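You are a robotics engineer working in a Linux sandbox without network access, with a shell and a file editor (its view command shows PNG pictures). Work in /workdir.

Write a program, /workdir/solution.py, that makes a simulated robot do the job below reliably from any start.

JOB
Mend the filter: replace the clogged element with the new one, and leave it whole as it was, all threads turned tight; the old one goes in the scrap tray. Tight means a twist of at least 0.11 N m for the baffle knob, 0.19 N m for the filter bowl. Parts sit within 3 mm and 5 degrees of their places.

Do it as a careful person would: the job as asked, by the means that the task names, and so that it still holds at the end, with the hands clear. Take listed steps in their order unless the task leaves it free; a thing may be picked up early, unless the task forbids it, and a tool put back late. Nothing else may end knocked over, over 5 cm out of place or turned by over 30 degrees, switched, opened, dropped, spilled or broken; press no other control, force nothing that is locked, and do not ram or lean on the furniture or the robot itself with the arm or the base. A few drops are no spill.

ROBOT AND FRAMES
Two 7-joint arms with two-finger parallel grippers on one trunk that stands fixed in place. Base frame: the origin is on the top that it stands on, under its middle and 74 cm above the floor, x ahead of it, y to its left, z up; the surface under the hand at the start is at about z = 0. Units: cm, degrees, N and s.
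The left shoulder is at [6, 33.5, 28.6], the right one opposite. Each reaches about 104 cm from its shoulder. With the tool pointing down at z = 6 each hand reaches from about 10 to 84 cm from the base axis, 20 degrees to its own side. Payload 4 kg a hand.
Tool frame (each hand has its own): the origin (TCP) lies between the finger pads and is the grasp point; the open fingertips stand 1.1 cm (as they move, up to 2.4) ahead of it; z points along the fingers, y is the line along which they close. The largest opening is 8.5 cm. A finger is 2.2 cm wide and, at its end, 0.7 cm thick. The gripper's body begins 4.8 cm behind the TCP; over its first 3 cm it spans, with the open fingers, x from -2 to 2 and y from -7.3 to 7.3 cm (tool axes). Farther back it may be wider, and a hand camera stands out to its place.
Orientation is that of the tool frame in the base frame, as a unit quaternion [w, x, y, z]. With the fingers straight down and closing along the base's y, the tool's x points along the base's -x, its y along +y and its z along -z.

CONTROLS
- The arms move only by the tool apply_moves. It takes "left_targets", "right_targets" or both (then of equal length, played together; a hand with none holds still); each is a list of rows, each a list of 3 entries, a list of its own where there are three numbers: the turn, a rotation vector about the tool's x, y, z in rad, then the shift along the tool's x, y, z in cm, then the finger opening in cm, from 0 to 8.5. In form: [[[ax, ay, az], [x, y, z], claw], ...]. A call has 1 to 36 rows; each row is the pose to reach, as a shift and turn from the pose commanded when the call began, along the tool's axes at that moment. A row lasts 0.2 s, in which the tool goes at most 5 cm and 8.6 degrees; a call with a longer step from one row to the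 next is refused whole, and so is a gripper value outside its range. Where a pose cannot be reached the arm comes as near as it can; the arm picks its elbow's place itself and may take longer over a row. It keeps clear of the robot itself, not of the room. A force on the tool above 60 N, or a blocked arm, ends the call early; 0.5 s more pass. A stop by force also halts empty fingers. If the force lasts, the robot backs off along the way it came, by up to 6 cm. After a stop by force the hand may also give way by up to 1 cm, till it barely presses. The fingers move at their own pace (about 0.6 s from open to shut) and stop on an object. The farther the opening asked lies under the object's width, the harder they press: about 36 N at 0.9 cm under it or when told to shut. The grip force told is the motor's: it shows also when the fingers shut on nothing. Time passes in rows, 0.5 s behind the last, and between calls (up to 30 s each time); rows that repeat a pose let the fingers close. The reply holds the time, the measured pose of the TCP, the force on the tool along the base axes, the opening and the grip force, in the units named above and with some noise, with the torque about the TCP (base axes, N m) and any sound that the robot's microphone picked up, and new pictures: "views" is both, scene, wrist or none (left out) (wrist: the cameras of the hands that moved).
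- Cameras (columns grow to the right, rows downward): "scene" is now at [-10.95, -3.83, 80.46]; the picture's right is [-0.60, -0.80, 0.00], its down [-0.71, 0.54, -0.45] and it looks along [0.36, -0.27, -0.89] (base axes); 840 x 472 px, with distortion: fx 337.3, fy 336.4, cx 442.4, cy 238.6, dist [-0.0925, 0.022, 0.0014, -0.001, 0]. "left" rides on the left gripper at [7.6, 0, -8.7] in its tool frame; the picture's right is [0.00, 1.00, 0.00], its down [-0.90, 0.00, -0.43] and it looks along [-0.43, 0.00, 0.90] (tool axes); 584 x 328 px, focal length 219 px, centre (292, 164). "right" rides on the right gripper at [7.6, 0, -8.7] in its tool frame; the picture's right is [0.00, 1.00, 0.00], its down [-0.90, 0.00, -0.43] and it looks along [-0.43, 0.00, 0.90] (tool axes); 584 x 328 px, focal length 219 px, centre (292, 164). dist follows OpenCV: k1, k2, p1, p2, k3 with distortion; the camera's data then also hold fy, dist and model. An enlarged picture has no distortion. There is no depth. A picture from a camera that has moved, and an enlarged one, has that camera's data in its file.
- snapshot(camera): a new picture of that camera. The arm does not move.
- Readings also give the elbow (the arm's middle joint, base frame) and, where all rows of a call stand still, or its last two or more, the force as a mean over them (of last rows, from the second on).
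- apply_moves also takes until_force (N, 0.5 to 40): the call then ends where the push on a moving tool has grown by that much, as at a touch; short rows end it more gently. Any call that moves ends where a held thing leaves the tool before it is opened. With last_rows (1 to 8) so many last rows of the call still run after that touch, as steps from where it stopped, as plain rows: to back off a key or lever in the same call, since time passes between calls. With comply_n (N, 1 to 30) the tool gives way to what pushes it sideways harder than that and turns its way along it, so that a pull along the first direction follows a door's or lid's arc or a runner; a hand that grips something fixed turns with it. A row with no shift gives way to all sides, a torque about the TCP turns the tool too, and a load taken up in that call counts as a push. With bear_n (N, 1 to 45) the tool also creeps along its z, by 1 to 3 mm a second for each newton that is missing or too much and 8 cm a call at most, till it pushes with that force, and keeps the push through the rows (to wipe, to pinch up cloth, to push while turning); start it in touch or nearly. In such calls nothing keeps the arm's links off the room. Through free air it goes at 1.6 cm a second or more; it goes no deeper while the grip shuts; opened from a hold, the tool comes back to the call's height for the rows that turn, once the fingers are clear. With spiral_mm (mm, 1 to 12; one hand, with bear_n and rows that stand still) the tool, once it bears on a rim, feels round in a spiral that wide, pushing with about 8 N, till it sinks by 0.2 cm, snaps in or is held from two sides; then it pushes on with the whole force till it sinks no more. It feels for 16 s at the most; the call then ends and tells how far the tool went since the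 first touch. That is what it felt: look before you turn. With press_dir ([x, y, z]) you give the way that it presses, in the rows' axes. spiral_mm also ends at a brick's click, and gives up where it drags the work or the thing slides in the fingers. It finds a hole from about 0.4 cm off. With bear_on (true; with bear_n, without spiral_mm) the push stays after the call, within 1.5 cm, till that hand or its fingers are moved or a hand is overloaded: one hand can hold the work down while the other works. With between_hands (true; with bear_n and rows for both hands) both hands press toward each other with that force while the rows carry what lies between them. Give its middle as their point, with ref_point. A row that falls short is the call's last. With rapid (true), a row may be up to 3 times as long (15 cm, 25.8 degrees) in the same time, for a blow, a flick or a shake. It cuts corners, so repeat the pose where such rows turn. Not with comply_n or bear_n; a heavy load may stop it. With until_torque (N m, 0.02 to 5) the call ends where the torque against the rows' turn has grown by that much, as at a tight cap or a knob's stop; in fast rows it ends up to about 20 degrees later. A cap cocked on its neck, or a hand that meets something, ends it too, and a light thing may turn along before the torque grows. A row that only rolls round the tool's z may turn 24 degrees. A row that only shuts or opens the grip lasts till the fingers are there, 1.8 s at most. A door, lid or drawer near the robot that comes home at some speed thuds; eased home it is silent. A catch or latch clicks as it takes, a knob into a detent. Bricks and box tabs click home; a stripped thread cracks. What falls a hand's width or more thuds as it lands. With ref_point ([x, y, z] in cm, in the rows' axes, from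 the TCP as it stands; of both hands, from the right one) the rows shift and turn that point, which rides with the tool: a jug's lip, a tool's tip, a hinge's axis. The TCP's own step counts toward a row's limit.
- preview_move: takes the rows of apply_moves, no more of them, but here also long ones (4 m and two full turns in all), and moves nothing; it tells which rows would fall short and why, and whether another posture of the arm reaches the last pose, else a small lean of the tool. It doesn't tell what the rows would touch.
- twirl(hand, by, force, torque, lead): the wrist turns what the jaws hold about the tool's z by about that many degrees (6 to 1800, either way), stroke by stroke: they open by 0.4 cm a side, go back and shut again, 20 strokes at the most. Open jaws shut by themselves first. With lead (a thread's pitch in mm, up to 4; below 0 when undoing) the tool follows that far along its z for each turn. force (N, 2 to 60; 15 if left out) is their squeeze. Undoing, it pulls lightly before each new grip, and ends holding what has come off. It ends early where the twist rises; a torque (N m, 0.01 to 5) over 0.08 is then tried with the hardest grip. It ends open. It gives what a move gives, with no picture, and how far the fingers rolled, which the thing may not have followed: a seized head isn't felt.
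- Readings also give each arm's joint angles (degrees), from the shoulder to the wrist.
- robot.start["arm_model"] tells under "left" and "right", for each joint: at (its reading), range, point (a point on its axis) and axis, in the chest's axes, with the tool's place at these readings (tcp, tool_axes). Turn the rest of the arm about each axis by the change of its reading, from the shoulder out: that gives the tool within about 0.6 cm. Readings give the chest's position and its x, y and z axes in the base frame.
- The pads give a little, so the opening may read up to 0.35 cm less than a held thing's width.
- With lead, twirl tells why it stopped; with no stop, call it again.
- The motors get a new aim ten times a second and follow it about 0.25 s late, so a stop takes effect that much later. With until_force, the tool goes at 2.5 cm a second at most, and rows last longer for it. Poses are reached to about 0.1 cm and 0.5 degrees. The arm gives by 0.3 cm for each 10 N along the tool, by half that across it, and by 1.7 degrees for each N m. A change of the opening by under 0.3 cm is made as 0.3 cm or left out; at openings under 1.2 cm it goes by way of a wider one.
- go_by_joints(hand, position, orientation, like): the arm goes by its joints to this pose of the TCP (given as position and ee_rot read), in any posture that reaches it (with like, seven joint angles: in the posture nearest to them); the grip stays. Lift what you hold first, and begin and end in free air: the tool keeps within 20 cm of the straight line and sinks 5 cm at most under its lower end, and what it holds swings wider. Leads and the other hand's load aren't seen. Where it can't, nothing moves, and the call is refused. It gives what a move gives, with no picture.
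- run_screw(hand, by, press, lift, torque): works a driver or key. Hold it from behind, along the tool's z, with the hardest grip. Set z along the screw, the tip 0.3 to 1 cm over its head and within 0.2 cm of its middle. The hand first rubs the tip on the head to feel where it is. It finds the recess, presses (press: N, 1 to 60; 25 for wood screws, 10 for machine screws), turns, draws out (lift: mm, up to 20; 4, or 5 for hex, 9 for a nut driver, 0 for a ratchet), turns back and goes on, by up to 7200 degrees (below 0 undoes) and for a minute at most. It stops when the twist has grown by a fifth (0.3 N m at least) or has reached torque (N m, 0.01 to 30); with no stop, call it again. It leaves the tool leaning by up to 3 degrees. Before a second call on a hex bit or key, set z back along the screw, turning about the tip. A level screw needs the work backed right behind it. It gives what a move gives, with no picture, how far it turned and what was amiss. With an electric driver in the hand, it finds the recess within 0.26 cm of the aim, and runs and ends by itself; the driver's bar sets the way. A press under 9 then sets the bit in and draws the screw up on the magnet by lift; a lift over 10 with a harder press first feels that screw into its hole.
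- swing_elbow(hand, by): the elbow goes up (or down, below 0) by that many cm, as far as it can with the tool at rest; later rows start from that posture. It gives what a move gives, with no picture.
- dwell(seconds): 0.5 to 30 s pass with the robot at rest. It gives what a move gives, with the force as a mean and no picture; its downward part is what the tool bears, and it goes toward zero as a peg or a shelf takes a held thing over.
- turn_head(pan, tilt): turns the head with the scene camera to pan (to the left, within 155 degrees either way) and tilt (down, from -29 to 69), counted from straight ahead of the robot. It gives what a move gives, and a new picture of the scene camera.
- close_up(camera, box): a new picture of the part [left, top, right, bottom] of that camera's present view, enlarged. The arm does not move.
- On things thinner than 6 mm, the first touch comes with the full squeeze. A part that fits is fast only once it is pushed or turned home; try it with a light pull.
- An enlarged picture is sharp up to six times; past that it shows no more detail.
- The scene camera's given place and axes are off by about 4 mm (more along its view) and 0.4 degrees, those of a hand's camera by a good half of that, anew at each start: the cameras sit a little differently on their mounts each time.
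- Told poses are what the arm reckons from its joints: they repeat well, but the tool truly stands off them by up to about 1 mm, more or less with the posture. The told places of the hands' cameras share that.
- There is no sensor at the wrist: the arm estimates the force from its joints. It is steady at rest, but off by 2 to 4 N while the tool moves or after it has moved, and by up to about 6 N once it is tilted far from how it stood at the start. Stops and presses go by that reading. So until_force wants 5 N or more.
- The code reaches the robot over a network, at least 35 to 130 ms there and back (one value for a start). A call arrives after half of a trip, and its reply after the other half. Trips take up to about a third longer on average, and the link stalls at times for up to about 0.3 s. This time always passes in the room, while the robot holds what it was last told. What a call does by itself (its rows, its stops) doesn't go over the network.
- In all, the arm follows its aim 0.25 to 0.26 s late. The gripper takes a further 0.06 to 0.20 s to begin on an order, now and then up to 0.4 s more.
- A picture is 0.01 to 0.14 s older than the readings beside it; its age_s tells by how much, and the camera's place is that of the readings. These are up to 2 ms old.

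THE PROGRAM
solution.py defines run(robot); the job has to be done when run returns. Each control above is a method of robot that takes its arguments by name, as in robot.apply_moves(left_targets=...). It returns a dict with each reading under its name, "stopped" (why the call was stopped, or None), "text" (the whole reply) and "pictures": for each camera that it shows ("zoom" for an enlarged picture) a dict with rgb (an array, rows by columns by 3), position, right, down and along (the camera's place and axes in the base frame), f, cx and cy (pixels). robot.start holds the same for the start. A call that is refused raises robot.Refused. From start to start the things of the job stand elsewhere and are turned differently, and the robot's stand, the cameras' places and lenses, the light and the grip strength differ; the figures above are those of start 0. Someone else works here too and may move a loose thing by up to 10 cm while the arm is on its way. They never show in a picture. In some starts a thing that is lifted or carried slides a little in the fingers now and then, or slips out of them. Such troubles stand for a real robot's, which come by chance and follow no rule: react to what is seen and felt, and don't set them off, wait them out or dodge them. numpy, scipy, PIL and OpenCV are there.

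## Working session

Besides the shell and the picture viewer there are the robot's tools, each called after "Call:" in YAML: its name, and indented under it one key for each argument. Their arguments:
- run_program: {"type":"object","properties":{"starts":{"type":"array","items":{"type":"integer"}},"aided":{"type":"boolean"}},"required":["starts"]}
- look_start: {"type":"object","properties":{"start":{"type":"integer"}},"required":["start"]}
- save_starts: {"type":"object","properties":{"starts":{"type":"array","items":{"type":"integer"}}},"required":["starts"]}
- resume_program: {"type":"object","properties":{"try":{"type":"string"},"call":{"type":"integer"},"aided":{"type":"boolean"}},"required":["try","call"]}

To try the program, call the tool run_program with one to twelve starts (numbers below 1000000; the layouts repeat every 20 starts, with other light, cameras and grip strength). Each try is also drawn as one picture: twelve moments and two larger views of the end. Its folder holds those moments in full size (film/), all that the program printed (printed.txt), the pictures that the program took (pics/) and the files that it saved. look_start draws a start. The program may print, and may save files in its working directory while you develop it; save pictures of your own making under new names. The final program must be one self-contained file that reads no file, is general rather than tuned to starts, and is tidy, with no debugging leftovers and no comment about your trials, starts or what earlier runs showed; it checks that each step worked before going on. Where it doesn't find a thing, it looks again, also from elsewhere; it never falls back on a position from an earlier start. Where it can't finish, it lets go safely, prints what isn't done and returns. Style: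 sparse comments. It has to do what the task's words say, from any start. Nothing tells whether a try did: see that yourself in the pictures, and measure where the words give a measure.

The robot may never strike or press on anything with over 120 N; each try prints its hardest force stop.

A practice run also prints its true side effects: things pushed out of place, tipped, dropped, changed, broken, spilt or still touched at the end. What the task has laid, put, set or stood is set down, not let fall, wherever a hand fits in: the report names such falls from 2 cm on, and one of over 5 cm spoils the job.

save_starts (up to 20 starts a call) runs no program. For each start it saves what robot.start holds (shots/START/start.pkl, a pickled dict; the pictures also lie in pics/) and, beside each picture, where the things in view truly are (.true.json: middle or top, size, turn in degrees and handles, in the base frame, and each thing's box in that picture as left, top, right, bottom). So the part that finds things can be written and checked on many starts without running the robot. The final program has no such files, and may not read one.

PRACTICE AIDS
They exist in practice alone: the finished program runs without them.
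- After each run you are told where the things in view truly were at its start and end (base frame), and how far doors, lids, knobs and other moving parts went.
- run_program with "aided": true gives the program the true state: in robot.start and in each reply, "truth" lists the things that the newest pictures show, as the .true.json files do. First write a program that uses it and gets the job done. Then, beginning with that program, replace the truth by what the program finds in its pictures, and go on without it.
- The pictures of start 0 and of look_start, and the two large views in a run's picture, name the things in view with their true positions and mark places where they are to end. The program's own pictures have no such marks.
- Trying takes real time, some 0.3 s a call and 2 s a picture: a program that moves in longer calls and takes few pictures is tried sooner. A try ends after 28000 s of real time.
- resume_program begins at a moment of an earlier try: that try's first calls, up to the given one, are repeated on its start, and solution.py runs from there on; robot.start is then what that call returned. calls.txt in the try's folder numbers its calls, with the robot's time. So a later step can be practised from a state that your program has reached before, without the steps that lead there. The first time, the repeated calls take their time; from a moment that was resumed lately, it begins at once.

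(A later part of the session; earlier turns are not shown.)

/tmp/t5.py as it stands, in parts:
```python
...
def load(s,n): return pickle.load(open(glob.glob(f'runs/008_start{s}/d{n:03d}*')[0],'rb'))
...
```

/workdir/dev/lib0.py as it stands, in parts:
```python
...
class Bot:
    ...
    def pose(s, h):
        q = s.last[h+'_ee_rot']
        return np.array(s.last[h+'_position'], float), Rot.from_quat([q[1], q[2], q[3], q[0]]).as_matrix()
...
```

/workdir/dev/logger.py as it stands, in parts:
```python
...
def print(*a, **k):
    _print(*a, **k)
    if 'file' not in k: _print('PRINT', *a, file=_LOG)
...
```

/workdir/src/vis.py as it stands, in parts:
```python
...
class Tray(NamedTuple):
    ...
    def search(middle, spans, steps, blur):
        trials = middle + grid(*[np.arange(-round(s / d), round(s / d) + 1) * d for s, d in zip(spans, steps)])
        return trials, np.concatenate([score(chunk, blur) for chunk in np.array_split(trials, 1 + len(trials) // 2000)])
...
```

```bash
cd /workdir && cat > dev/lg.py <<'EOF'
import sys,re
f,a,b=sys.argv[1],int(sys.argv[2]),int(sys.argv[3]); n=0; prev=0
for l in open(f'runs/{f}/log.txt'):
    m=re.match(r'(\d+) ',l)
    if m: n=int(m[1])
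    if not a<=n<=b: continue
    l=l.rstrip()
    if ' preview ' in l: prev+=1; continue
    if prev: print(f'  ({prev} previews short)'); prev=0
    l=re.sub(r"\{'camera': '(\w+)'.*",r'\1',l); l=re.sub(r'; the commanded pose.*','',l); l=re.sub(r' +',' ',l).replace('[ ','[').replace(' ]',']')
    l=re.sub(r' j7=\S+','',l); l=l.replace('stopped in row','STOP').replace('(right hand)','').replace('the force on the tool changed by as much as was asked','force')
    if len(sys.argv)>4 and not re.search(sys.argv[4],l): continue
    print(l[:210])
EOF
python3 dev/lg.py 013_start214 20 135
```

```text
20 t=36.1 _h/take_off p=[21.05 -12.11 12.48] yaw=-150 F=[-1.1 1.8 -9.8] Tz=-0.09 w=5.6 g=30.4 {'until_force': 40} heard: pop
21 t=38.2 _h/take_off p=[21.04 -12.14 22.23] yaw=-150 F=[-0.5 -0.9 -1.3] Tz=0.03 w=5.6 g=31.4
22 close_up _h/take_off/inspect_load/close right
 FIT guard foot=[21.04 -12.2 16.6] tilt=0.5 moved=[0.03 -0.02 0.03] score=0.59 fill=0.93 err=[0. -0.11 0.] ttilt=0 tyaw=-90.0
23 snapshot _h/action/survey/wide right
24 close_up _h/action/survey/scene scene
 TRAY True (array([26.4, -27.9]), 1.0) [26.4, -27.6, 1.4]
25 t=41.4 action/travel p=[20.58 3.51 13.32] yaw=-126 F=[-0.4 -1.2 -0.2] Tz=0.18 w=5.6 g=31.1
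DROP guard [21. 4.]
26 t=42.6 _h/action p=[20.66 3.49 13.36] yaw=-126 F=[-0.4 -0.6 0.1] Tz=0.09 w=7.92 g=0.0
PRINT The guard: it slipped out of the fingers.
27 t=43.8 _h/recover/let_go p=[20.66 3.5 13.35] yaw=-126 F=[-0.4 -0.6 0.] Tz=0.09 w=6.92 g=0.0
28 t=44.5 _h/recover p=[20.65 3.5 14.35] yaw=-126 F=[-1.4 0.1 -0.3] Tz=-0.13 w=6.92 g=0.1
30 t=46.7 pick_up/locate/travel p=[20.63 3.46 16.06] yaw=-150 F=[0.1 -0.6 0.9] Tz=0.2 w=7.92 g=0.2
31 snapshot pick_up/locate/survey/wide right
32 close_up pick_up/locate/survey/scene scene
 GUESS guard [([23.2, 5.6], 0, 0.8), ([5.6, -0.0], 0, 0.42), ([27.2, 10.0], 0, 0.35), ([17.1, -4.8], 90, 0.27)] [23.1, 5.8, 4.2]
 TRAY True (array([26.95, -27.75]), 0.98) [26.4, -27.6, 1.4]
 GUESS guard [([23.2, 5.6], 0, 0.8), ([5.6, -0.0], 0, 0.42), ([27.2, 10.0], 0, 0.35), ([17.1, -4.8], 90, 0.27)] [23.1, 5.8, 4.2]
34 t=48.7 locate/examine/travel p=[23.22 5.6 12.81] yaw=-150 F=[-0.7 -1.1 1.8] Tz=0.21 w=7.92 g=0.1
35 close_up pick_up/locate/examine/close right
 FIT guard foot=[23.05 5.68 0.] tilt=0.0 moved=[-0.15 0.08 0.] score=0.60 fill=0.96 err=[-0.05 -0.12 0.] ttilt=0 tyaw=-80.0
 FIT guard foot=[23.05 5.68 0.] tilt=0.0 moved=[-0.15 0.08 0.] score=0.60 fill=0.96 err=[-0.05 -0.12 0.] ttilt=0 tyaw=-80.0
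 FIT guard foot=[24.75 3.46 2.85] tilt=90.0 moved=[-0.55 -1.32 0.] score=0.36 fill=0.74 err=[-1.62 0.29 -1.35] ttilt=0 tyaw=-80.0
 FIT guard foot=[18.1 8.64 2.85] tilt=90.0 moved=[0.6 1.02 0.] score=0.37 fill=0.70 err=[-1.7 0.24 -1.35] ttilt=0 tyaw=-80.0
 FIT guard foot=[23.11 5.73 8.3] tilt=180.0 moved=[-0.09 0.13 0.] score=0.42 fill=0.96 err=[0.01 -0.07 -0.1] ttilt=0 tyaw=-80.0
36 t=50.0 pick_up/reach_down p=[23.08 5.7 12.81] yaw=-150 F=[-1. -0.4 1.1] Tz=0.19 w=7.92 g=0.1
37 t=53.6 pick_up/reach_down/lower p=[23.05 5.74 5.71] yaw=-150 F=[-0.4 0. 0.9] Tz=0.0 w=7.92 g=0.0 {'until_force': 6}
38 t=54.7 _h/pick_up/grasp p=[23.06 5.75 5.73] yaw=-150 F=[-0.4 0.1 1.] Tz=0.0 w=5.64 g=32.5
39 t=55.9 _h/pick_up p=[23.1 5.63 8.76] yaw=-150 F=[-0.8 -0.2 -0.1] Tz=-0.05 w=5.64 g=32.7
40 close_up _h/pick_up/inspect_load/close right
 FIT guard foot=[23.04 5.6 3.03] tilt=0.2 moved=[-0.01 -0.01 -0.] score=0.61 fill=0.87 err=[-0.05 -0.1 0.03] ttilt=0 tyaw=-80.0
41 snapshot action/park/survey/wide right
42 close_up action/park/survey/scene scene
 TRAY True (array([26.3 , -27.85]), 1.0) [26.4, -27.6, 0.4]
44 t=58.6 park/set_down/travel p=[34.1 -12.97 9.22] yaw=-150 F=[-0.3 -0.1 1.2] Tz=0.17 w=5.64 g=32.5
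45 close_up action/park/set_down/inspect_load/close right
 FIT guard foot=[34.06 -13.02 3.52] tilt=0.2 moved=[0.02 -0.03 0.03] score=0.62 fill=0.86 err=[-0.03 -0.02 0.02] ttilt=0 tyaw=-80.0
46 t=59.8 action/park/set_down p=[34.08 -12.92 9.19] yaw=-150 F=[-0.3 -0.2 1.1] Tz=0.16 w=5.64 g=33.0
47 t=63.8 action/park/set_down/lower p=[34.07 -12.96 5.73] yaw=-150 F=[-0.4 0. 1.4] Tz=0.07 w=5.64 g=32.8 {'until_force': 5} STOP 17 : force
48 t=65.0 action/park/set_down/let_go p=[34.07 -12.96 5.73] yaw=-150 F=[0. 0. 0.7] Tz=0.13 w=6.96 g=0.0
49 t=66.5 action/park/set_down p=[34.11 -12.99 12.79] yaw=-150 F=[0.3 -0.6 -0.3] Tz=-0.15 w=6.96 g=0.0
51 t=67.8 park/examine/travel p=[34. -12.98 12.74] yaw=-150 F=[-0.4 0.3 0.4] Tz=-0.14 w=7.96 g=0.1
52 close_up action/park/examine/close right
 FIT guard foot=[34.1 -13.02 0.] tilt=0.0 moved=[0.1 -0.02 0.] score=0.60 fill=0.92 err=[0. -0.02 0.] ttilt=0 tyaw=-80.0
 FIT guard foot=[34.1 -13.02 0.] tilt=0.0 moved=[-0.2 -0.02 0.] score=0.60 fill=0.92 err=[-0. -0.02 0.] ttilt=0 tyaw=-80.0
 FIT guard foot=[29.94 -17.24 2.85] tilt=90.0 moved=[-1.84 -0.45 0.] score=0.18 fill=0.68 err=[-2.29 -0.48 -1.35] ttilt=0 tyaw=-80.0
 FIT guard foot=[32.67 -8.52 2.85] tilt=90.0 moved=[-0.55 0.09 0.] score=0.25 fill=0.71 err=[-1.8 0.3 -1.35] ttilt=0 tyaw=-80.0
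 FIT guard foot=[34.19 -12.98 8.3] tilt=180.0 moved=[-0.11 0.02 0.] score=0.40 fill=0.92 err=[0.09 0.02 -0.1] ttilt=0 tyaw=-80.0
== bowl park stroke [-275.07 44.93] axis [21.02 -12.1] shift [-0.02 0. -0.37]
53 t=72.7 take_off/travel p=[21. -12.03 18.13] yaw=85 F=[-0.3 -0.6 0.5] Tz=-0.02 w=7.16 g=0.0
54 t=73.4 take_off/reach_down p=[21.02 -12.03 18.13] yaw=85 F=[-0.3 -0.5 0.5] Tz=-0.02 w=7.16 g=0.2
55 t=77.2 take_off/reach_down/lower p=[20.99 -12.03 10.25] yaw=85 F=[-0.6 0.7 0.3] Tz=0.12 w=7.16 g=0.2 {'until_force': 6}
56 t=79.6 take_off/unscrew/regrip p=[20.94 -12.02 10.28] yaw=85 F=[-3.4 -0.5 1.4] Tz=0.08 w=4.84 g=30.5
57 t=84.7 _h/take_off/unscrew p=[20.98 -11.96 10.47] yaw=45 F=[-4.2 -0.8 5.8] Tz=-0.11 w=4.84 g=30.5
58 t=85.5 take_off/unscrew/follows_pull p=[20.98 -11.97 10.47] yaw=45 F=[-0.8 1.8 -8.2] Tz=-0.06 w=4.84 g=30.6
59 t=92.0 take_off/unscrew/regrip p=[20.93 -12. 10.48] yaw=85 F=[-3.3 -0.2 2.2] Tz=0.07 w=4.76 g=29.5
60 t=96.7 _h/take_off/unscrew p=[20.98 -12. 10.65] yaw=45 F=[-1.3 0.8 5.4] Tz=-0.04 w=4.76 g=29.8
61 t=97.4 take_off/unscrew/follows_pull p=[20.98 -12. 10.65] yaw=45 F=[-0.3 3.5 -9.] Tz=-0.08 w=4.76 g=29.6
62 t=104.0 take_off/unscrew/regrip p=[20.91 -12.07 10.62] yaw=85 F=[-3.7 -1.1 1.9] Tz=0.08 w=4.8 g=32.3
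63 t=108.8 _h/take_off/unscrew p=[21.02 -12. 10.68] yaw=45 F=[-4.1 -1.9 1.4] Tz=0.14 w=4.8 g=31.6
64 t=109.5 take_off/unscrew/follows_pull p=[21. -11.97 11.] yaw=45 F=[-1.7 -2. -0.5] Tz=0.06 w=4.8 g=32.3
65 t=111.3 _h/take_off/unscrew p=[21.09 -12.08 11.78] yaw=45 F=[-1.3 -0.3 -0.4] Tz=0.03 w=4.8 g=32.2 {'until_force': 7}
66 t=113.2 _h/take_off p=[20.99 -12.07 19.44] yaw=45 F=[-0.9 0.8 0.3] Tz=-0.1 w=4.8 g=32.0
67 close_up _h/take_off/inspect_load/close right
 FIT bowl foot=[21.08 -12.1 13.82] tilt=0.4 moved=[0.14 0.01 0.08] score=0.62 fill=0.86 err=[0.06 -0.13 0.] ttilt=0 tyaw=149.0
68 snapshot _h/action/survey/wide right
69 close_up _h/action/survey/scene scene
 TRAY True (array([26.7, -27.3]), 1.0) [26.4, -27.6, 1.4]
70 t=124.1 action/travel p=[20.52 3.1 15.1] yaw=-117 F=[-0.4 0.4 0.2] Tz=0.11 w=4.8 g=32.1 right hand out of reach, approached as far as the arm can: row 24 (row 24: joint 4 at its end (1 is at the shoulder); s
PRINT The bowl: the hand did not get there.
71 t=125.0 _h/recover p=[20.56 3.07 17.13] yaw=-117 F=[-0.6 -0.7 0.4] Tz=0.05 w=4.8 g=32.0
72 close_up _h/recover/inspect_load/close right
 FIT bowl foot=[22.1 6.02 12.67] tilt=36.9 moved=[-0.02 -0.15 0.06] score=0.57 fill=0.95 err=[-0.04 -0.04 0.14] ttilt=37 tyaw=-15.0
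73 snapshot action/park/survey/wide right
74 close_up action/park/survey/scene scene
 TRAY False (array([26.7, -27.3]), 1.0) [26.4, -27.6, 1.4]
76 t=128.4 park/set_down/travel p=[38.03 3.99 9.16] yaw=-150 F=[-1.3 0.1 0.8] Tz=0.05 w=4.8 g=31.9
77 close_up action/park/set_down/inspect_load/close right
 FIT bowl foot=[38.02 3.87 3.57] tilt=0.3 moved=[-0.08 -0.17 0.11] score=0.60 fill=0.97 err=[-0.06 -0.03 0.05] ttilt=0 tyaw=-45.0
78 t=129.6 action/park/set_down p=[37.93 3.96 9.12] yaw=-150 F=[-1.7 0.3 0.7] Tz=0.08 w=4.8 g=32.0
79 t=133.6 action/park/set_down/lower p=[38.01 3.92 5.68] yaw=-150 F=[-2. -0.3 1.3] Tz=0.01 w=4.8 g=32.8 {'until_force': 5} STOP 17 : force
80 t=134.9 action/park/set_down/let_go p=[37.91 3.9 5.69] yaw=-150 F=[-0.7 0.2 1.3] Tz=0.0 w=6.12 g=0.1
81 t=136.7 action/park/set_down p=[37.96 3.93 13.63] yaw=-150 F=[0. 0.2 0.] Tz=0.01 w=6.12 g=0.1
83 t=137.9 park/examine/travel p=[37.94 4.03 13.6] yaw=-150 F=[0.3 0.6 0.2] Tz=0.03 w=7.12 g=0.1
84 close_up action/park/examine/close right
 FIT bowl foot=[38.21 3.36 0.] tilt=0.0 moved=[0.21 -0.64 0.] score=0.58 fill=0.92 err=[0.01 -0.04 -0.01] ttilt=0 tyaw=-45.0
 FIT bowl foot=[38.21 3.36 0.] tilt=0.0 moved=[-0.39 -0.04 0.] score=0.58 fill=0.92 err=[0.01 -0.04 -0.01] ttilt=0 tyaw=-45.0
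 FIT bowl foot=[35.16 0.67 2.45] tilt=90.0 moved=[-0.23 -0.29 0.] score=0.21 fill=0.74 err=[0.11 0.61 -2.15] ttilt=0 tyaw=-45.0
 FIT bowl foot=[40.36 5.95 2.45] tilt=90.0 moved=[-0.85 0.11 0.] score=0.32 fill=0.76 err=[-1.06 -0.71 -2.15] ttilt=0 tyaw=-45.0
== knob park stroke [-275.07 44.93] axis [21.02 -12.1] shift [-0.02 0. -0.37]
85 t=142.6 take_off/travel p=[20.96 -11.97 15.66] yaw=85 F=[-0.3 0.2 0.9] Tz=0.06 w=4.8 g=0.1
86 t=143.3 take_off/reach_down p=[20.97 -11.95 15.65] yaw=85 F=[-0.4 0.2 0.9] Tz=0.06 w=4.8 g=0.0
87 t=145.3 take_off/reach_down/lower p=[20.92 -11.96 12.52] yaw=85 F=[-1.7 -0.8 1.5] Tz=0.25 w=4.8 g=0.1 {'until_force': 6}
88 t=147.6 take_off/unscrew/regrip p=[20.96 -11.96 12.53] yaw=85 F=[-0.7 0.1 1.8] Tz=0.35 w=2.56 g=30.0
89 t=151.9 _h/take_off/unscrew p=[21.01 -11.99 12.61] yaw=-26 F=[7.4 -0.8 3.5] Tz=0.03 w=2.56 g=30.1 right hand out of reach, approached as far as the arm can: row 12 (row 12: joint 6, 7 at its end (1 is at the
90 t=152.6 take_off/unscrew/follows_pull p=[21.01 -11.99 12.62] yaw=-26 F=[8. 4.3 -8.] Tz=0.01 w=2.56 g=30.4
91 t=158.4 take_off/unscrew/regrip p=[20.95 -12.16 12.51] yaw=85 F=[3.4 -1.6 0.3] Tz=0.15 w=2.52 g=30.0
92 t=162.7 _h/take_off/unscrew p=[20.86 -11.92 12.61] yaw=-26 F=[8.8 11.2 1.5] Tz=0.16 w=2.52 g=29.8 right hand out of reach, approached as far as the arm can: row 12 (row 12: joint 6, 7 at its end (1 is at the
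93 t=163.4 take_off/unscrew/follows_pull p=[20.86 -11.92 12.61] yaw=-26 F=[9.9 13.3 -7.] Tz=0.18 w=2.52 g=30.0
94 t=169.2 take_off/unscrew/regrip p=[20.93 -12.38 12.52] yaw=85 F=[3.2 -0.9 0.7] Tz=0.16 w=2.52 g=27.4
95 t=173.6 _h/take_off/unscrew p=[20.71 -11.85 12.64] yaw=-26 F=[6. 17.5 1.2] Tz=0.05 w=2.52 g=27.8 right hand out of reach, approached as far as the arm can: row 12 (row 12: joint 6, 7 at its end (1 is at the 
96 t=174.3 take_off/unscrew/follows_pull p=[20.71 -11.84 12.65] yaw=-26 F=[7.4 20.7 -7.3] Tz=0.06 w=2.52 g=28.2
97 t=180.3 take_off/unscrew/regrip p=[20.9 -12.68 12.57] yaw=85 F=[1.8 -0.7 1.9] Tz=0.03 w=2.56 g=28.2
98 t=184.8 _h/take_off/unscrew p=[20.83 -11.91 12.83] yaw=-26 F=[5.7 23.2 1.3] Tz=0.15 w=2.52 g=34.7 right hand out of reach, approached as far as the arm can: row 12 (row 12: joint 6, 7 at its end (1 is at the
99 t=185.6 take_off/unscrew/follows_pull p=[20.83 -11.89 12.84] yaw=-26 F=[7.5 23.8 -6.8] Tz=0.17 w=2.52 g=34.5
100 t=191.2 take_off/unscrew/regrip p=[20.9 -12.88 12.59] yaw=85 F=[-0.7 1.4 3.9] Tz=-0.12 w=2.6 g=29.9
101 t=195.7 _h/take_off/unscrew p=[20.98 -12.01 12.87] yaw=-26 F=[10.7 28.3 3.3] Tz=0.09 w=2.52 g=28.3 right hand out of reach, approached as far as the arm can: row 12 (row 12: joint 6, 7 at its end (1 is at t
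102 t=196.5 take_off/unscrew/follows_pull p=[20.97 -12. 12.87] yaw=-26 F=[13. 27.5 -3.7] Tz=0.09 w=2.52 g=28.5
103 t=202.7 take_off/unscrew/regrip p=[20.85 -13.02 12.59] yaw=85 F=[3. -0.6 0.4] Tz=0.08 w=2.52 g=34.9
104 t=207.0 _h/take_off/unscrew p=[20.43 -11.73 12.79] yaw=-25 F=[-0.4 34.2 1.1] Tz=0.22 w=2.52 g=34.5 right hand out of reach, approached as far as the arm can: row 12 (row 12: joint 6, 7 at its end (1 is at t
105 t=207.8 take_off/unscrew/follows_pull p=[20.44 -11.72 12.8] yaw=-25 F=[-0.9 33.4 -8.8] Tz=0.22 w=2.52 g=35.0
106 t=209.3 take_off/unscrew/regrip p=[20.66 -12.67 12.68] yaw=-25 F=[4.1 18.2 -2.5] Tz=0.05 w=4.08 g=8.1 right hand out of reach, approached as far as the arm can: row 3 (row 3: joint 6, 7 at its end (1 is at 
PRINT The knob: the fingers did not close on it.
107 t=210.5 _h/recover/let_go p=[20.67 -13.28 12.67] yaw=-25 F=[-0.7 -0.1 0.7] Tz=-0.04 w=5.28 g=0.0
108 t=211.7 _h/recover p=[20.55 -13.18 17.06] yaw=-25 F=[-1. 0.2 -0.4] Tz=-0.16 w=5.28 g=0.0
109 t=215.8 recover/height_on_filter/travel p=[20.98 -12.6 15.56] yaw=-150 F=[-0.2 -0.2 1.3] Tz=0.16 w=4.8 g=0.2
110 close_up _h/recover/height_on_filter/close right
 FIT knob foot=[21.02 -12.09 9.82] tilt=0.0 moved=[-0. 0.01 -0.48] score=0.74 fill=1.00 err=[0.02 -0.09 -0.09] ttilt=0 tyaw=132.0
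111 t=218.6 take_off/travel p=[21. -12.56 15.77] yaw=85 F=[-1.4 0.1 1.1] Tz=0.06 w=4.8 g=0.0
112 t=219.3 take_off/reach_down p=[20.99 -12.57 15.76] yaw=85 F=[-1.4 0.1 1.1] Tz=0.06 w=4.8 g=0.1
113 t=221.3 take_off/reach_down/lower p=[20.98 -12.66 12.65] yaw=85 F=[-1. -0.7 0.9] Tz=0.14 w=4.8 g=0.0 {'until_force': 6}
114 t=223.4 take_off/unscrew/regrip p=[20.92 -12.71 12.66] yaw=85 F=[-3.3 0.9 3.3] Tz=0.05 w=2.52 g=29.3
115 t=227.8 _h/take_off/unscrew p=[20.71 -11.86 12.85] yaw=-26 F=[-2.1 23.3 1.4] Tz=0.14 w=2.52 g=29.8 right hand out of reach, approached as far as the arm can: row 12 (row 12: joint 6, 7 at its end (1 is at t
116 t=228.6 take_off/unscrew/follows_pull p=[20.72 -11.86 12.86] yaw=-26 F=[-0.8 25.6 -6.8] Tz=0.16 w=2.52 g=29.5
117 t=234.4 take_off/unscrew/regrip p=[20.89 -12.94 12.64] yaw=85 F=[-7.2 -0.2 3.3] Tz=0.08 w=2.6 g=29.8
118 t=238.7 _h/take_off/unscrew p=[20.72 -11.88 12.82] yaw=-26 F=[-4.6 33.4 1.4] Tz=0.11 w=2.52 g=35.0 right hand out of reach, approached as far as the arm can: row 12 (row 12: joint 6, 7 at its end (1 is at t
119 t=239.4 take_off/unscrew/follows_pull p=[20.72 -11.86 12.83] yaw=-26 F=[-1.4 33. -8.2] Tz=0.12 w=2.52 g=34.6
120 t=245.7 take_off/unscrew/regrip p=[20.87 -13.18 12.65] yaw=86 F=[-9.8 0.4 5.8] Tz=0.16 w=2.52 g=34.1
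121 t=249.8 _h/take_off/unscrew p=[19.93 -11.49 12.75] yaw=-26 F=[-14.7 38.7 1.5] Tz=0.25 w=2.52 g=34.1 right hand out of reach, approached as far as the arm can: row 11 (row 11: joint 6, 7 at its end (1 is at 
122 t=250.5 take_off/unscrew/follows_pull p=[19.93 -11.5 12.75] yaw=-26 F=[-14.6 39.1 -8.5] Tz=0.28 w=2.52 g=34.2
123 t=251.9 take_off/unscrew/regrip p=[21.77 -13.23 12.63] yaw=-27 F=[4.7 10. -4.2] Tz=-0.05 w=3.96 g=5.4 right hand out of reach, approached as far as the arm can: row 3 (row 3: joint 6, 7 at its end (1 is at 
PRINT The knob: the fingers did not close on it.
124 t=253.3 _h/recover/let_go p=[21.96 -13.51 12.65] yaw=-27 F=[9.5 3.6 -2.6] Tz=-0.08 w=3.96 g=3.8
125 t=254.6 _h/recover p=[21.4 -13.63 17.17] yaw=-27 F=[-1.5 -0.8 -0.4] Tz=-0.06 w=3.84 g=0.0
126 t=258.8 recover/height_on_filter/travel p=[20.8 -12.47 15.64] yaw=-150 F=[-0.7 -0.2 0.3] Tz=0.29 w=4.84 g=0.2
127 close_up _h/recover/height_on_filter/close right
 FIT knob foot=[21.01 -12.07 9.74] tilt=0.0 moved=[-0.02 0.03 -0.56] score=0.79 fill=1.00 err=[0.01 -0.07 -0.17] ttilt=0 tyaw=174.0
128 t=261.5 take_off/travel p=[20.8 -12.43 15.85] yaw=85 F=[0.1 -0.4 1.] Tz=-0.09 w=4.84 g=0.1
129 t=262.3 take_off/reach_down p=[20.79 -12.43 15.84] yaw=85 F=[0.1 -0.4 1.] Tz=-0.09 w=4.84 g=0.1
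130 t=264.2 take_off/reach_down/lower p=[20.79 -12.46 12.7] yaw=85 F=[-1.2 -0.8 1.9] Tz=0.1 w=4.84 g=0.1 {'until_force': 6}
131 t=266.5 take_off/unscrew/regrip p=[20.94 -12.49 12.66] yaw=85 F=[1.2 0.2 2.1] Tz=-0.09 w=2.6 g=32.3
132 t=270.9 _h/take_off/unscrew p=[20.82 -11.92 12.76] yaw=-26 F=[7.4 21.1 0.4] Tz=0.08 w=2.52 g=30.3 right hand out of reach, approached as far as the arm can: row 12 (row 12: joint 6, 7 at its end (1 is at th
133 t=271.6 take_off/unscrew/follows_pull p=[20.82 -11.92 12.76] yaw=-26 F=[11.9 23.2 -9.8] Tz=0.09 w=2.52 g=30.2
134 t=277.4 take_off/unscrew/regrip p=[20.92 -12.66 12.67] yaw=86 F=[1.3 0.9 1.7] Tz=-0.04 w=2.52 g=27.8
135 t=281.7 _h/take_off/unscrew p=[20.82 -11.93 12.87] yaw=-26 F=[6.9 24.8 3.] Tz=0.09 w=2.52 g=28.1 right hand out of reach, approached as far as the arm can: row 12 (row 12: joint 6, 7 at its end (1 is at the
```

```bash
cd /workdir && grep -E "^(53|57|66|70|71|76|83|85|89) " runs/013_start214/log.txt | cut -c1-420; sed -n 70,72p runs/013_start214/calls.txt | cut -c1-300; ls runs/013_start214 | grep -v pkl; python3 -c "
import pickle;s=pickle.load(open('shots/0/start.pkl','rb'));m=s['arm_model']['right']
for k,v in m.items(): print(k,v) if k!='joints' else [print(j) for j in v]
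"; grep -h "out of reach" runs/013_*/log.txt runs/012_*/log.txt | grep -v unscrew | cut -c1-330 | head -20
```

```text
53 t=72.7 take_off/travel p=[ 21.   -12.03  18.13] yaw=85 j7=-156 F=[-0.3 -0.6  0.5] Tz=-0.02 w=7.16 g=0.0  
57 t=84.7 _h/take_off/unscrew p=[ 20.98 -11.96  10.47] yaw=45 j7=88 F=[-4.2 -0.8  5.8] Tz=-0.11 w=4.84 g=30.5  
66 t=113.2 _h/take_off p=[ 20.99 -12.07  19.44] yaw=45 j7=108 F=[-0.9  0.8  0.3] Tz=-0.1 w=4.8 g=32.0  
70 t=124.1 action/travel p=[20.52  3.1  15.1 ] yaw=-117 j7=67 F=[-0.4  0.4  0.2] Tz=0.11 w=4.8 g=32.1   right hand out of reach, approached as far as the arm can: row 24 (row 24: joint 4 at its end (1 is at the shoulder); short by 2.1 cm and 0.0 degrees)
71 t=125.0 _h/recover p=[20.56  3.07 17.13] yaw=-117 j7=73 F=[-0.6 -0.7  0.4] Tz=0.05 w=4.8 g=32.0  
76 t=128.4 park/set_down/travel p=[38.03  3.99  9.16] yaw=-150 j7=113 F=[-1.3  0.1  0.8] Tz=0.05 w=4.8 g=31.9  
83 t=137.9 park/examine/travel p=[37.94  4.03 13.6 ] yaw=-150 j7=115 F=[0.3 0.6 0.2] Tz=0.03 w=7.12 g=0.1  
85 t=142.6 take_off/travel p=[ 20.96 -11.97  15.66] yaw=85 j7=5 F=[-0.3  0.2  0.9] Tz=0.06 w=4.8 g=0.1  
89 t=151.9 _h/take_off/unscrew p=[ 21.01 -11.99  12.61] yaw=-26 j7=176 F=[ 7.4 -0.8  3.5] Tz=0.03 w=2.56 g=30.1   right hand out of reach, approached as far as the arm can: row 12 (row 12: joint 6, 7 at its end (1 is at the shoulder); short by 0.2 cm and 25.0 degrees)
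70 124.1 s apply_moves
71 125.0 s apply_moves
72 125.1 s close_up
calls.txt
film
film.png
log.txt
pics
printed.txt
solution.py
at [-34.32, 29.84, -71.8, 81.64, 28.23, 88.35, 144.18]
range [[-175.0, 175.0], [-126.0, 126.0], [-175.0, 175.0], [2.0, 145.0], [-175.0, 175.0], [-117.0, 117.0], [-175.0, 175.0]]
point [[6.0, -33.0, -12.83], [5.7, -33.44, 0.0], [13.98, -39.87, 18.25], [22.3, -45.31, 36.8], [38.89, -32.67, 36.53], [47.47, -26.47, 36.24], [47.48, -26.45, 19.49]]
axis [[0.0, 0.0, 1.0], [0.5639, 0.8259, 0.0], [-0.4109, 0.2805, -0.8675], [-0.5045, 0.7226, 0.4726], [-0.8111, -0.5843, 0.0276], [-0.5845, 0.8114, -0.0002], [-0.001, -0.0005, 1.0]]
slides [False, False, False, False, False, False, False]
tcp [47.49, -26.44, 5.29]
tool_axes [[-1.0, 0.001, -0.001], [0.001, 1.0, 0.0005], [0.001, 0.0005, -1.0]]
198 t=328.5 pick_up/locate/travel p=[34.07 32.86 16.04] yaw=-135 j7=-19 F=[-0.4  1.2  1.4] Tz=0.04 w=5.0 g=0.1   right hand out of reach, approached as far as the arm can: row 4 (row 4: the arm would meet the other arm; short by 0.0 cm and 5.0 degrees)
260 t=345.1 pick_up/locate/travel p=[33.76 38.33 15.95] yaw=-150 j7=-40 F=[0.6 0.5 0.7] Tz=0.03 w=5.0 g=0.0   right hand out of reach, approached as far as the arm can: row 4 (row 4: the arm would meet the other arm; short by 0.0 cm and 3.0 degrees)
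322 t=361.2 pick_up/locate/travel p=[33.64 38.32 16.07] yaw=-150 j7=-40 F=[1.4 0.9 0.3] Tz=-0.06 w=5.0 g=0.0   right hand out of reach, approached as far as the arm can: row 4 (row 4: the arm would meet the other arm; short by 0.0 cm and 3.0 degrees)
384 t=377.5 pick_up/locate/travel p=[33.64 38.43 15.94] yaw=-150 j7=-40 F=[0.7 1.  1.3] Tz=-0.06 w=5.0 g=0.0   right hand out of reach, approached as far as the arm can: row 4 (row 4: the arm would meet the other arm; short by 0.0 cm and 3.0 degrees)
446 t=393.8 pick_up/locate/travel p=[33.57 38.46 15.99] yaw=-150 j7=-40 F=[1.1 0.1 0.3] Tz=-0.04 w=5.0 g=0.0   right hand out of reach, approached as far as the arm can: row 4 (row 4: the arm would meet the other arm; short by 0.0 cm and 3.0 degrees)
508 t=409.9 pick_up/locate/travel p=[33.53 38.62 16.02] yaw=-150 j7=-40 F=[1.  0.4 0.8] Tz=-0.06 w=5.0 g=0.1   right hand out of reach, approached as far as the arm can: row 4 (row 4: the arm would meet the other arm; short by 0.0 cm and 4.0 degrees)
570 t=425.9 pick_up/locate/travel p=[33.58 38.58 15.96] yaw=-150 j7=-40 F=[1.4 0.6 0.1] Tz=-0.02 w=5.0 g=0.0   right hand out of reach, approached as far as the arm can: row 4 (row 4: the arm would meet the other arm; short by 0.0 cm and 3.0 degrees)
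70 t=124.1 action/travel p=[20.52  3.1  15.1 ] yaw=-117 j7=67 F=[-0.4  0.4  0.2] Tz=0.11 w=4.8 g=32.1   right hand out of reach, approached as far as the arm can: row 24 (row 24: joint 4 at its end (1 is at the shoulder); short by 2.1 cm and 0.0 degrees)
166 t=296.1 action/travel p=[17.1  24.26 16.95] yaw=-171 j7=-96 F=[ 1.3 -0.5 -2.9] Tz=0.1 w=2.81 g=17.9   right hand out of reach, approached as far as the arm can: row 6 (row 6: the arm would meet the other arm; short by 0.6 cm and 1.0 degrees)
136 t=256.3 action/travel p=[11.99 13.06 16.02] yaw=-127 j7=18 F=[-1.1 -2.3  1. ] Tz=-0.13 w=2.52 g=35.1   right hand out of reach, approached as far as the arm can: row 26 (row 26: the arm would meet the robot's body; short by 0.3 cm and 3.0 degrees)
```

```bash
cd /workdir && python3 dev/lg.py 013_start210 20 330 'FIT|GUESS|PRINT|DROP|==|grasp|previews|let_go|close_up' | cut -c1-190 | head -150
```

```text
22 close_up _h/take_off/inspect_load/close right
 FIT guard foot=[21.17 -1.82 15.96] tilt=2.1 moved=[0.14 0.17 -0.36] score=0.58 fill=0.93 err=[0.03 0.03 0.05] ttilt=3 tyaw=-93.0
24 close_up _h/action/survey/scene scene
 GUESS new element [([8.8, -3.2], 0, 0.6), ([18.3, -9.0], 90, 0.46), ([23.6, -6.8], 0, 0.41), ([20.6, 4.4], 90, 0.37)] [8.5, -3.3, 1.8]
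DROP guard [21. 14.]
PRINT The guard: it slipped out of the fingers.
27 t=43.4 _h/recover/let_go p=[20.41 13.17 13.49] yaw=-130 F=[0.7 1.1 0.1] Tz=-0.22 w=6.96 g=0.0
32 close_up pick_up/locate/survey/scene scene
 GUESS guard [([16.3, 7.2], 90, 0.63), ([21.2, 13.6], 0, 0.47), ([26.8, 22.4], 0, 0.4), ([5.2, 0.4], 0, 0.31)] [18.6, 10.8, 2.8]
35 close_up pick_up/locate/examine/close right
 FIT guard foot=[15.95 7.7 2.85] tilt=90.0 moved=[-0.38 0.49 0.] score=0.45 fill=1.00 err=[0.03 0.13 0.05] ttilt=90 tyaw=-40.0
 FIT guard foot=[21.25 14.15 2.85] tilt=90.0 moved=[0.77 -0.25 0.] score=0.61 fill=1.00 err=[-0.02 0.1 0.05] ttilt=90 tyaw=-40.0
 FIT guard foot=[19.83 12.57 0.] tilt=0.0 moved=[0.23 0.87 0.] score=0.29 fill=0.78 err=[1.23 1.77 1.4] ttilt=90 tyaw=-40.0
 FIT guard foot=[15.97 7.68 2.85] tilt=90.0 moved=[0.75 -0.45 0.] score=0.45 fill=1.00 err=[0.04 0.12 0.05] ttilt=90 tyaw=-40.0
 FIT guard foot=[21.25 14.15 2.85] tilt=90.0 moved=[-0.33 0.68 0.] score=0.61 fill=1.00 err=[-0.02 0.11 0.05] ttilt=90 tyaw=-40.0
 FIT guard foot=[19.74 12.35 8.3] tilt=180.0 moved=[0.14 0.65 0.] score=0.25 fill=0.75 err=[1.14 1.55 1.3] ttilt=90 tyaw=-40.0
40 t=61.3 _h/pick_up/grasp p=[18.4 10.45 3.66] yaw=50 F=[1.1 1.2 1.2] Tz=-0.1 w=5.6 g=44.5
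42 close_up _h/pick_up/inspect_load/close right
 FIT guard foot=[21.23 14.02 5.74] tilt=90.0 moved=[-0.11 0.03 -0.07] score=0.66 fill=0.89 err=[-0.05 0.09 -0.06] ttilt=90 tyaw=-40.0
44 close_up action/park/survey/scene scene
  (2 previews short)
49 close_up action/park/set_down/inspect_load/close right
 FIT guard foot=[36.08 8.03 3.67] tilt=0.0 moved=[0. 0.13 0.16] score=0.66 fill=0.78 err=[-0.03 0.03 0.07] ttilt=0 tyaw=129.0
52 t=75.9 action/park/set_down/let_go p=[35.87 7.11 4.63] yaw=-105 F=[1.3 0.4 0.1] Tz=-0.05 w=6.96 g=0.0
56 close_up action/park/examine/close right
 FIT guard foot=[36.11 8.03 0.] tilt=0.0 moved=[0.11 0.03 0.] score=0.60 fill=0.81 err=[0.01 0.13 0.] ttilt=0 tyaw=129.0
 FIT guard foot=[36.11 8.03 0.] tilt=0.0 moved=[0.11 0.03 0.] score=0.60 fill=0.81 err=[0.01 0.13 0.] ttilt=0 tyaw=129.0
 FIT guard foot=[36.5 2.44 2.85] tilt=90.0 moved=[0.67 0.03 0.] score=0.31 fill=0.62 err=[-0.33 -1.32 -1.35] ttilt=0 tyaw=129.0
 FIT guard foot=[35.06 10.23 2.85] tilt=90.0 moved=[0.68 -0.36 0.] score=0.30 fill=0.64 err=[-0.97 -1.87 -1.35] ttilt=0 tyaw=129.0
 FIT guard foot=[36.18 8.09 8.3] tilt=180.0 moved=[0.18 0.09 0.] score=0.40 fill=0.81 err=[0.08 0.19 -0.1] ttilt=0 tyaw=129.0
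== bowl park stroke [-265.35 54.65] axis [20.97 -1.91] shift [-0.05 -0.15 0.04]
71 close_up _h/take_off/inspect_load/close right
 FIT bowl foot=[20.76 -1.81 13.75] tilt=1.0 moved=[-0.08 0.03 0.03] score=0.62 fill=0.87 err=[-0.08 0.02 0.04] ttilt=1 tyaw=150.0
73 close_up _h/action/survey/scene scene
DROP bowl [35. -5.]
PRINT The bowl: it slipped out of the fingers.
76 t=135.3 _h/recover/let_go p=[34.29 -5.81 13.12] yaw=-124 F=[-0.2 -0.3 1.3] Tz=-0.19 w=6.12 g=0.2
81 close_up pick_up/locate/survey/scene scene
 GUESS bowl [([25.5, -3.2], 90, 0.53), ([19.6, 3.6], 0, 0.35), ([44.1, -23.3], 90, 0.25)] [28.0, -1.6, 2.4]
 GUESS bowl [([25.5, -3.2], 90, 0.53), ([19.6, 3.6], 0, 0.35), ([44.1, -23.3], 90, 0.25)] [28.0, -1.6, 2.4]
84 close_up pick_up/locate/examine/close right
 FIT bowl foot=[25.69 -3.61 2.45] tilt=90.0 moved=[0.2 -0.37 0.] score=0.45 fill=0.96 err=[1.06 1.1 0.05] ttilt=90 tyaw=132.0
 FIT bowl foot=[31.34 1.57 2.45] tilt=90.0 moved=[0.03 -0.07 0.] score=0.61 fill=0.95 err=[-0.04 0.07 0.05] ttilt=90 tyaw=132.0
 FIT bowl foot=[28.77 -0.54 0.] tilt=0.0 moved=[-0.83 -0.64 0.] score=0.22 fill=0.87 err=[0.77 1.06 2.19] ttilt=90 tyaw=132.0
 FIT bowl foot=[25.69 -3.61 2.45] tilt=90.0 moved=[-0.1 -0.37 0.] score=0.45 fill=0.96 err=[1.06 1.1 0.05] ttilt=90 tyaw=132.0
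 FIT bowl foot=[31.34 1.57 2.45] tilt=90.0 moved=[-0.27 -0.07 0.] score=0.61 fill=0.95 err=[-0.04 0.07 0.05] ttilt=90 tyaw=132.0
89 t=148.5 _h/pick_up/grasp p=[28.43 -0.97 3.45] yaw=-137 F=[0.8 0.6 2.5] Tz=-0.06 w=4.83 g=49.6
91 close_up _h/pick_up/inspect_load/close right
 FIT bowl foot=[31.31 1.84 5.49] tilt=89.0 moved=[0.06 0.16 0.02] score=0.59 fill=0.84 err=[0.04 0.13 0.07] ttilt=90 tyaw=134.0
93 close_up action/park/survey/scene scene
96 close_up action/park/set_down/inspect_load/close right
 FIT bowl foot=[24.22 16.11 5.88] tilt=89.1 moved=[0.01 0.07 -0.1] score=0.62 fill=0.91 err=[-0.06 0.14 0.06] ttilt=90 tyaw=121.0
99 t=159.2 action/park/set_down/let_go p=[20.88 14.05 3.43] yaw=-150 F=[0.8 1. 2.1] Tz=0.1 w=6.09 g=0.1
103 close_up action/park/examine/close right
 FIT bowl foot=[24.37 15.92 2.45] tilt=90.0 moved=[0.07 0.04 0.] score=0.57 fill=0.94 err=[0.02 0.1 0.05] ttilt=90 tyaw=120.0
 FIT bowl foot=[17.76 12.03 2.45] tilt=90.0 moved=[0.06 -0.09 0.] score=0.40 fill=0.94 err=[1.32 0.85 0.05] ttilt=90 tyaw=120.0
 FIT bowl foot=[21.28 14.58 0.] tilt=0.0 moved=[-0.92 0.28 0.] score=0.18 fill=0.83 err=[0.88 1.08 2.19] ttilt=90 tyaw=120.0
 FIT bowl foot=[17.76 12.02 2.45] tilt=90.0 moved=[-0.33 0.16 0.] score=0.40 fill=0.94 err=[1.31 0.85 0.05] ttilt=90 tyaw=120.0
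 FIT bowl foot=[24.37 15.92 2.45] tilt=90.0 moved=[0.46 -0.82 0.] score=0.57 fill=0.94 err=[0.03 0.09 0.05] ttilt=90 tyaw=120.0
== knob park stroke [-265.35 54.65] axis [20.97 -1.91] shift [-0.05 -0.15 0.04]
130 close_up _h/take_off/inspect_load/close right
 FIT knob foot=[20.84 -1.91 13.19] tilt=0.1 moved=[-0.1 0.04 -0.06] score=0.76 fill=0.89 err=[-0.06 0.09 0.08] ttilt=1 tyaw=-10.0
132 close_up _h/action/survey/scene scene
DROP knob [34. -4.]
PRINT The knob: it slipped out of the fingers.
135 t=265.6 _h/recover/let_go p=[32.85 -4.3 10.27] yaw=-166 F=[0.8 0.9 0.9] Tz=-0.08 w=3.85 g=0.1
140 close_up pick_up/locate/survey/scene scene
 GUESS knob [([38.8, -2.0], 0, 0.9), ([21.5, -7.5], 108, 0.21)] [38.9, -1.9, 0.8]
 GUESS knob [([38.8, -2.0], 0, 0.9), ([21.5, -7.5], 108, 0.21)] [38.9, -1.9, 0.8]
143 close_up pick_up/locate/examine/close right
 FIT knob foot=[38.77 -1.87 0.] tilt=0.0 moved=[-0.03 0.13 0.] score=0.81 fill=0.44 err=[-0.13 0.03 -0.01] ttilt=0 tyaw=123.0
 FIT knob foot=[38.8 -1.86 0.] tilt=0.0 moved=[0.9 -0.46 0.] score=0.80 fill=0.44 err=[-0.1 0.04 -0.01] ttilt=0 tyaw=123.0
 FIT knob foot=[38.23 -1.62 1.73] tilt=108.0 moved=[0.35 0.27 0.] score=0.50 fill=0.67 err=[-1.19 0.82 0.69] ttilt=0 tyaw=123.0
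 FIT knob foot=[37.72 -1.43 1.73] tilt=108.0 moved=[1. -0.52 -0.] score=0.48 fill=0.46 err=[-0.51 0.14 0.69] ttilt=0 tyaw=123.0
 FIT knob foot=[38.27 -1.71 1.6] tilt=180.0 moved=[0.07 -0.31 0.] score=0.56 fill=0.62 err=[-0.63 0.19 0.01] ttilt=0 tyaw=123.0
146 t=278.6 _h/pick_up/grasp p=[38.8 -1.77 2.89] yaw=-15 F=[1.6 -0.4 3.6] Tz=-0.01 w=2.52 g=47.1
148 close_up _h/pick_up/inspect_load/close right
 FIT knob foot=[38.83 -1.72 3.09] tilt=0.3 moved=[0.01 0.04 0.07] score=0.76 fill=0.84 err=[-0.06 0.08 0.08] ttilt=0 tyaw=122.0
150 close_up action/park/survey/scene scene
153 close_up action/park/set_down/inspect_load/close right
 FIT knob foot=[11.89 21.02 3.66] tilt=3.1 moved=[-0.11 0. 0.18] score=0.71 fill=0.93 err=[0.03 0.04 0.05] ttilt=0 tyaw=-15.0
156 t=291.8 action/park/set_down/let_go p=[11.95 20.96 2.78] yaw=-150 F=[0.3 0.7 2.2] Tz=0.1 w=3.81 g=0.1
160 close_up action/park/examine/close right
 FIT knob foot=[11.87 20.95 0.] tilt=0.0 moved=[-0.13 -0.05 0.] score=0.83 fill=0.99 err=[-0.03 0.05 -0.01] ttilt=0 tyaw=-15.0
 FIT knob foot=[11.87 20.95 0.] tilt=0.0 moved=[0.17 -0.05 0.] score=0.83 fill=0.99 err=[-0.03 0.05 -0.01] ttilt=0 tyaw=-15.0
 FIT knob foot=[12.7 21.06 1.73] tilt=108.0 moved=[-0.18 -0.05 -0.] score=0.43 fill=0.98 err=[0.17 0.57 0.69] ttilt=0 tyaw=-15.0
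 FIT knob foot=[10.84 21.64 1.73] tilt=108.0 moved=[-0.88 -0.45 -0.] score=0.42 fill=0.85 err=[-0.46 0.3 0.69] ttilt=0 tyaw=-15.0
 FIT knob foot=[12.36 21.27 1.6] tilt=180.0 moved=[0.06 -0.03 0.] score=0.60 fill=0.98 err=[0.46 0.37 0.01] ttilt=0 tyaw=-15.0
== clogged element scrap stroke [-265.35 54.65] axis [20.97 -1.91] shift [-0.05 -0.15 0.04]
164 t=302.1 _h/take_off/grasp p=[20.97 -1.94 9.78] yaw=-150 F=[0.3 1.1 0.7] Tz=0.09 w=2.8 g=15.9
167 close_up _h/take_off/inspect_load/close right
 FIT clogged element foot=[21. -1.86 13.35] tilt=0.1 moved=[-0.03 0.05 0.06] score=0.68 fill=0.67 err=[0. 0.03 0.05] ttilt=0 tyaw=-90.0
169 close_up _h/action/survey/scene scene
DROP clogged element [36. 20.]
PRINT The clogged element: it slipped out of the fingers.
172 t=311.3 _h/recover/let_go p=[35.51 19.4 11.05] yaw=-127 F=[0.1 0.4 -0.2] Tz=0.02 w=3.99 g=0.1
177 close_up pick_up/locate/survey/scene scene
 GUESS clogged element [([34.4, 32.8], 0, 0.59), ([26.9, -15.8], 90, 0.29), ([33.0, -14.0], 90, 0.24), ([42.6, 30.4], 90, 0.22)] [44.3, 31.4, 1.4]
 GUESS clogged element [([34.4, 32.8], 0, 0.59), ([26.9, -15.8], 90, 0.29), ([33.0, -14.0], 90, 0.24), ([42.6, 30.4], 90, 0.22)] [44.3, 31.4, 1.4]
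  (11 previews short)
191 close_up pick_up/locate/examine/close right
 FIT clogged element foot=[34.1 32.78 0.] tilt=0.0 moved=[-0.3 -0.02 0.] score=0.40 fill=0.50 err=[-10.2 1.38 0.4] ttilt=90 tyaw=-37.0
 FIT clogged element foot=[34.11 32.76 0.] tilt=0.0 moved=[-0.59 -0.94 0.] score=0.39 fill=0.51 err=[-10.19 1.36 0.4] ttilt=90 tyaw=-37.0
 FIT clogged element foot=[36.22 31.16 1.4] tilt=90.0 moved=[1.22 -0.98 0.] score=0.39 fill=0.27 err=[-9.12 1.23 0.] ttilt=90 tyaw=-37.0
 FIT clogged element foot=[33.74 33.83 1.4] tilt=90.0 moved=[0.54 -1.42 0.] score=0.40 fill=0.42 err=[-9.53 0.96 0.] ttilt=90 tyaw=-37.0
194 t=322.9 _h/pick_up/grasp p=[34.1 32.84 3.78] yaw=-135 F=[-0.1 1.1 1.9] Tz=0.05 w=2.52 g=0.1
PRINT The clogged element: the fingers did not close on it.
195 t=324.1 _h/recover/let_go p=[34.1 32.84 3.78] yaw=-135 F=[-0.1 1.1 2.] Tz=0.06 w=3.99 g=0.0
200 close_up pick_up/locate/survey/scene scene
 GUESS clogged element [([34.0, 38.8], 0, 0.85), ([32.3, 32.6], 90, 0.74), ([43.2, 32.8], 0, 0.51), ([26.9, -15.8], 90, 0.29)] [44.3, 31.4, 1.4]
 GUESS clogged element [([34.0, 38.8], 0, 0.85), ([32.3, 32.6], 90, 0.74), ([43.2, 32.8], 0, 0.51), ([26.9, -15.8], 90, 0.29)] [44.3, 31.4, 1.4]
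  (39 previews short)
242 close_up pick_up/locate/examine/close right
 FIT clogged element foot=[33.67 38.4 0.] tilt=0.0 moved=[-0.33 -0.4 0.] score=0.48 fill=0.42 err=[-10.63 7. 0.4] ttilt=90 tyaw=-37.0
 FIT clogged element foot=[33.67 38.4 0.] tilt=0.0 moved=[-0.63 -1. 0.] score=0.48 fill=0.42 err=[-10.63 7. 0.4] ttilt=90 tyaw=-37.0
 FIT clogged element foot=[34.2 36.01 1.4] tilt=90.0 moved=[0.81 -1.31 0.] score=0.35 fill=0.27 err=[-9.81 6.39 0.] ttilt=90 tyaw=-37.0
 FIT clogged element foot=[33.66 39.79 1.4] tilt=90.0 moved=[-0.36 -1.09 0.] score=0.37 fill=0.29 err=[-10.63 6.59 0.] ttilt=90 tyaw=-37.0
245 t=339.8 _h/pick_up/grasp p=[33.67 38.31 3.71] yaw=-150 F=[-0.2 0.1 1.5] Tz=-0.08 w=2.52 g=0.0
PRINT The clogged element: the fingers did not close on it.
246 t=341.0 _h/recover/let_go p=[33.67 38.31 3.71] yaw=-150 F=[-0.1 0.1 1.5] Tz=-0.08 w=3.99 g=0.1
  (11 previews short)
262 close_up pick_up/locate/survey/scene scene
 GUESS clogged element [([34.0, 38.8], 0, 0.91), ([32.3, 32.6], 90, 0.68), ([43.2, 32.8], 0, 0.39), ([26.8, -13.2], 0, 0.13)] [44.3, 31.4, 1.4]
 GUESS clogged element [([34.0, 38.8], 0, 0.91), ([32.3, 32.6], 90, 0.68), ([43.2, 32.8], 0, 0.39), ([26.8, -13.2], 0, 0.13)] [44.3, 31.4, 1.4]
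  (39 previews short)
304 close_up pick_up/locate/examine/close right
 FIT clogged element foot=[33.7 38.32 0.] tilt=0.0 moved=[-0.3 -0.48 0.] score=0.47 fill=0.45 err=[-10.6 6.92 0.4] ttilt=90 tyaw=-37.0
 FIT clogged element foot=[33.7 38.32 0.] tilt=0.0 moved=[-0.3 -0.48 0.] score=0.47 fill=0.45 err=[-10.6 6.92 0.4] ttilt=90 tyaw=-37.0
 FIT clogged element foot=[33.94 36. 1.4] tilt=90.0 moved=[0.54 -1.24 0.] score=0.34 fill=0.23 err=[-9.98 6.36 0.] ttilt=90 tyaw=-37.0
 FIT clogged element foot=[34.69 39.52 1.4] tilt=90.0 moved=[-0.51 -0.84 0.] score=0.34 fill=0.23 err=[-9.99 6.36 0.] ttilt=90 tyaw=-37.0
307 t=355.9 _h/pick_up/grasp p=[33.61 38.37 3.75] yaw=-150 F=[0.5 -0.1 1.1] Tz=-0.02 w=2.52 g=0.0
PRINT The clogged element: the fingers did not close on it.
308 t=357.0 _h/recover/let_go p=[33.61 38.37 3.75] yaw=-150 F=[0.6 -0.1 1.1] Tz=-0.02 w=3.99 g=0.1
  (11 previews short)
324 close_up pick_up/locate/survey/scene scene
 GUESS clogged element [([34.0, 38.8], 0, 0.94), ([32.3, 32.6], 90, 0.68), ([43.2, 32.8], 0, 0.37), ([38.1, 31.4], 90, 0.29)] [44.3, 31.4, 1.4]
 GUESS clogged element [([34.0, 38.8], 0, 0.94), ([32.3, 32.6], 90, 0.68), ([43.2, 32.8], 0, 0.37), ([38.1, 31.4], 90, 0.29)] [44.3, 31.4, 1.4]
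```

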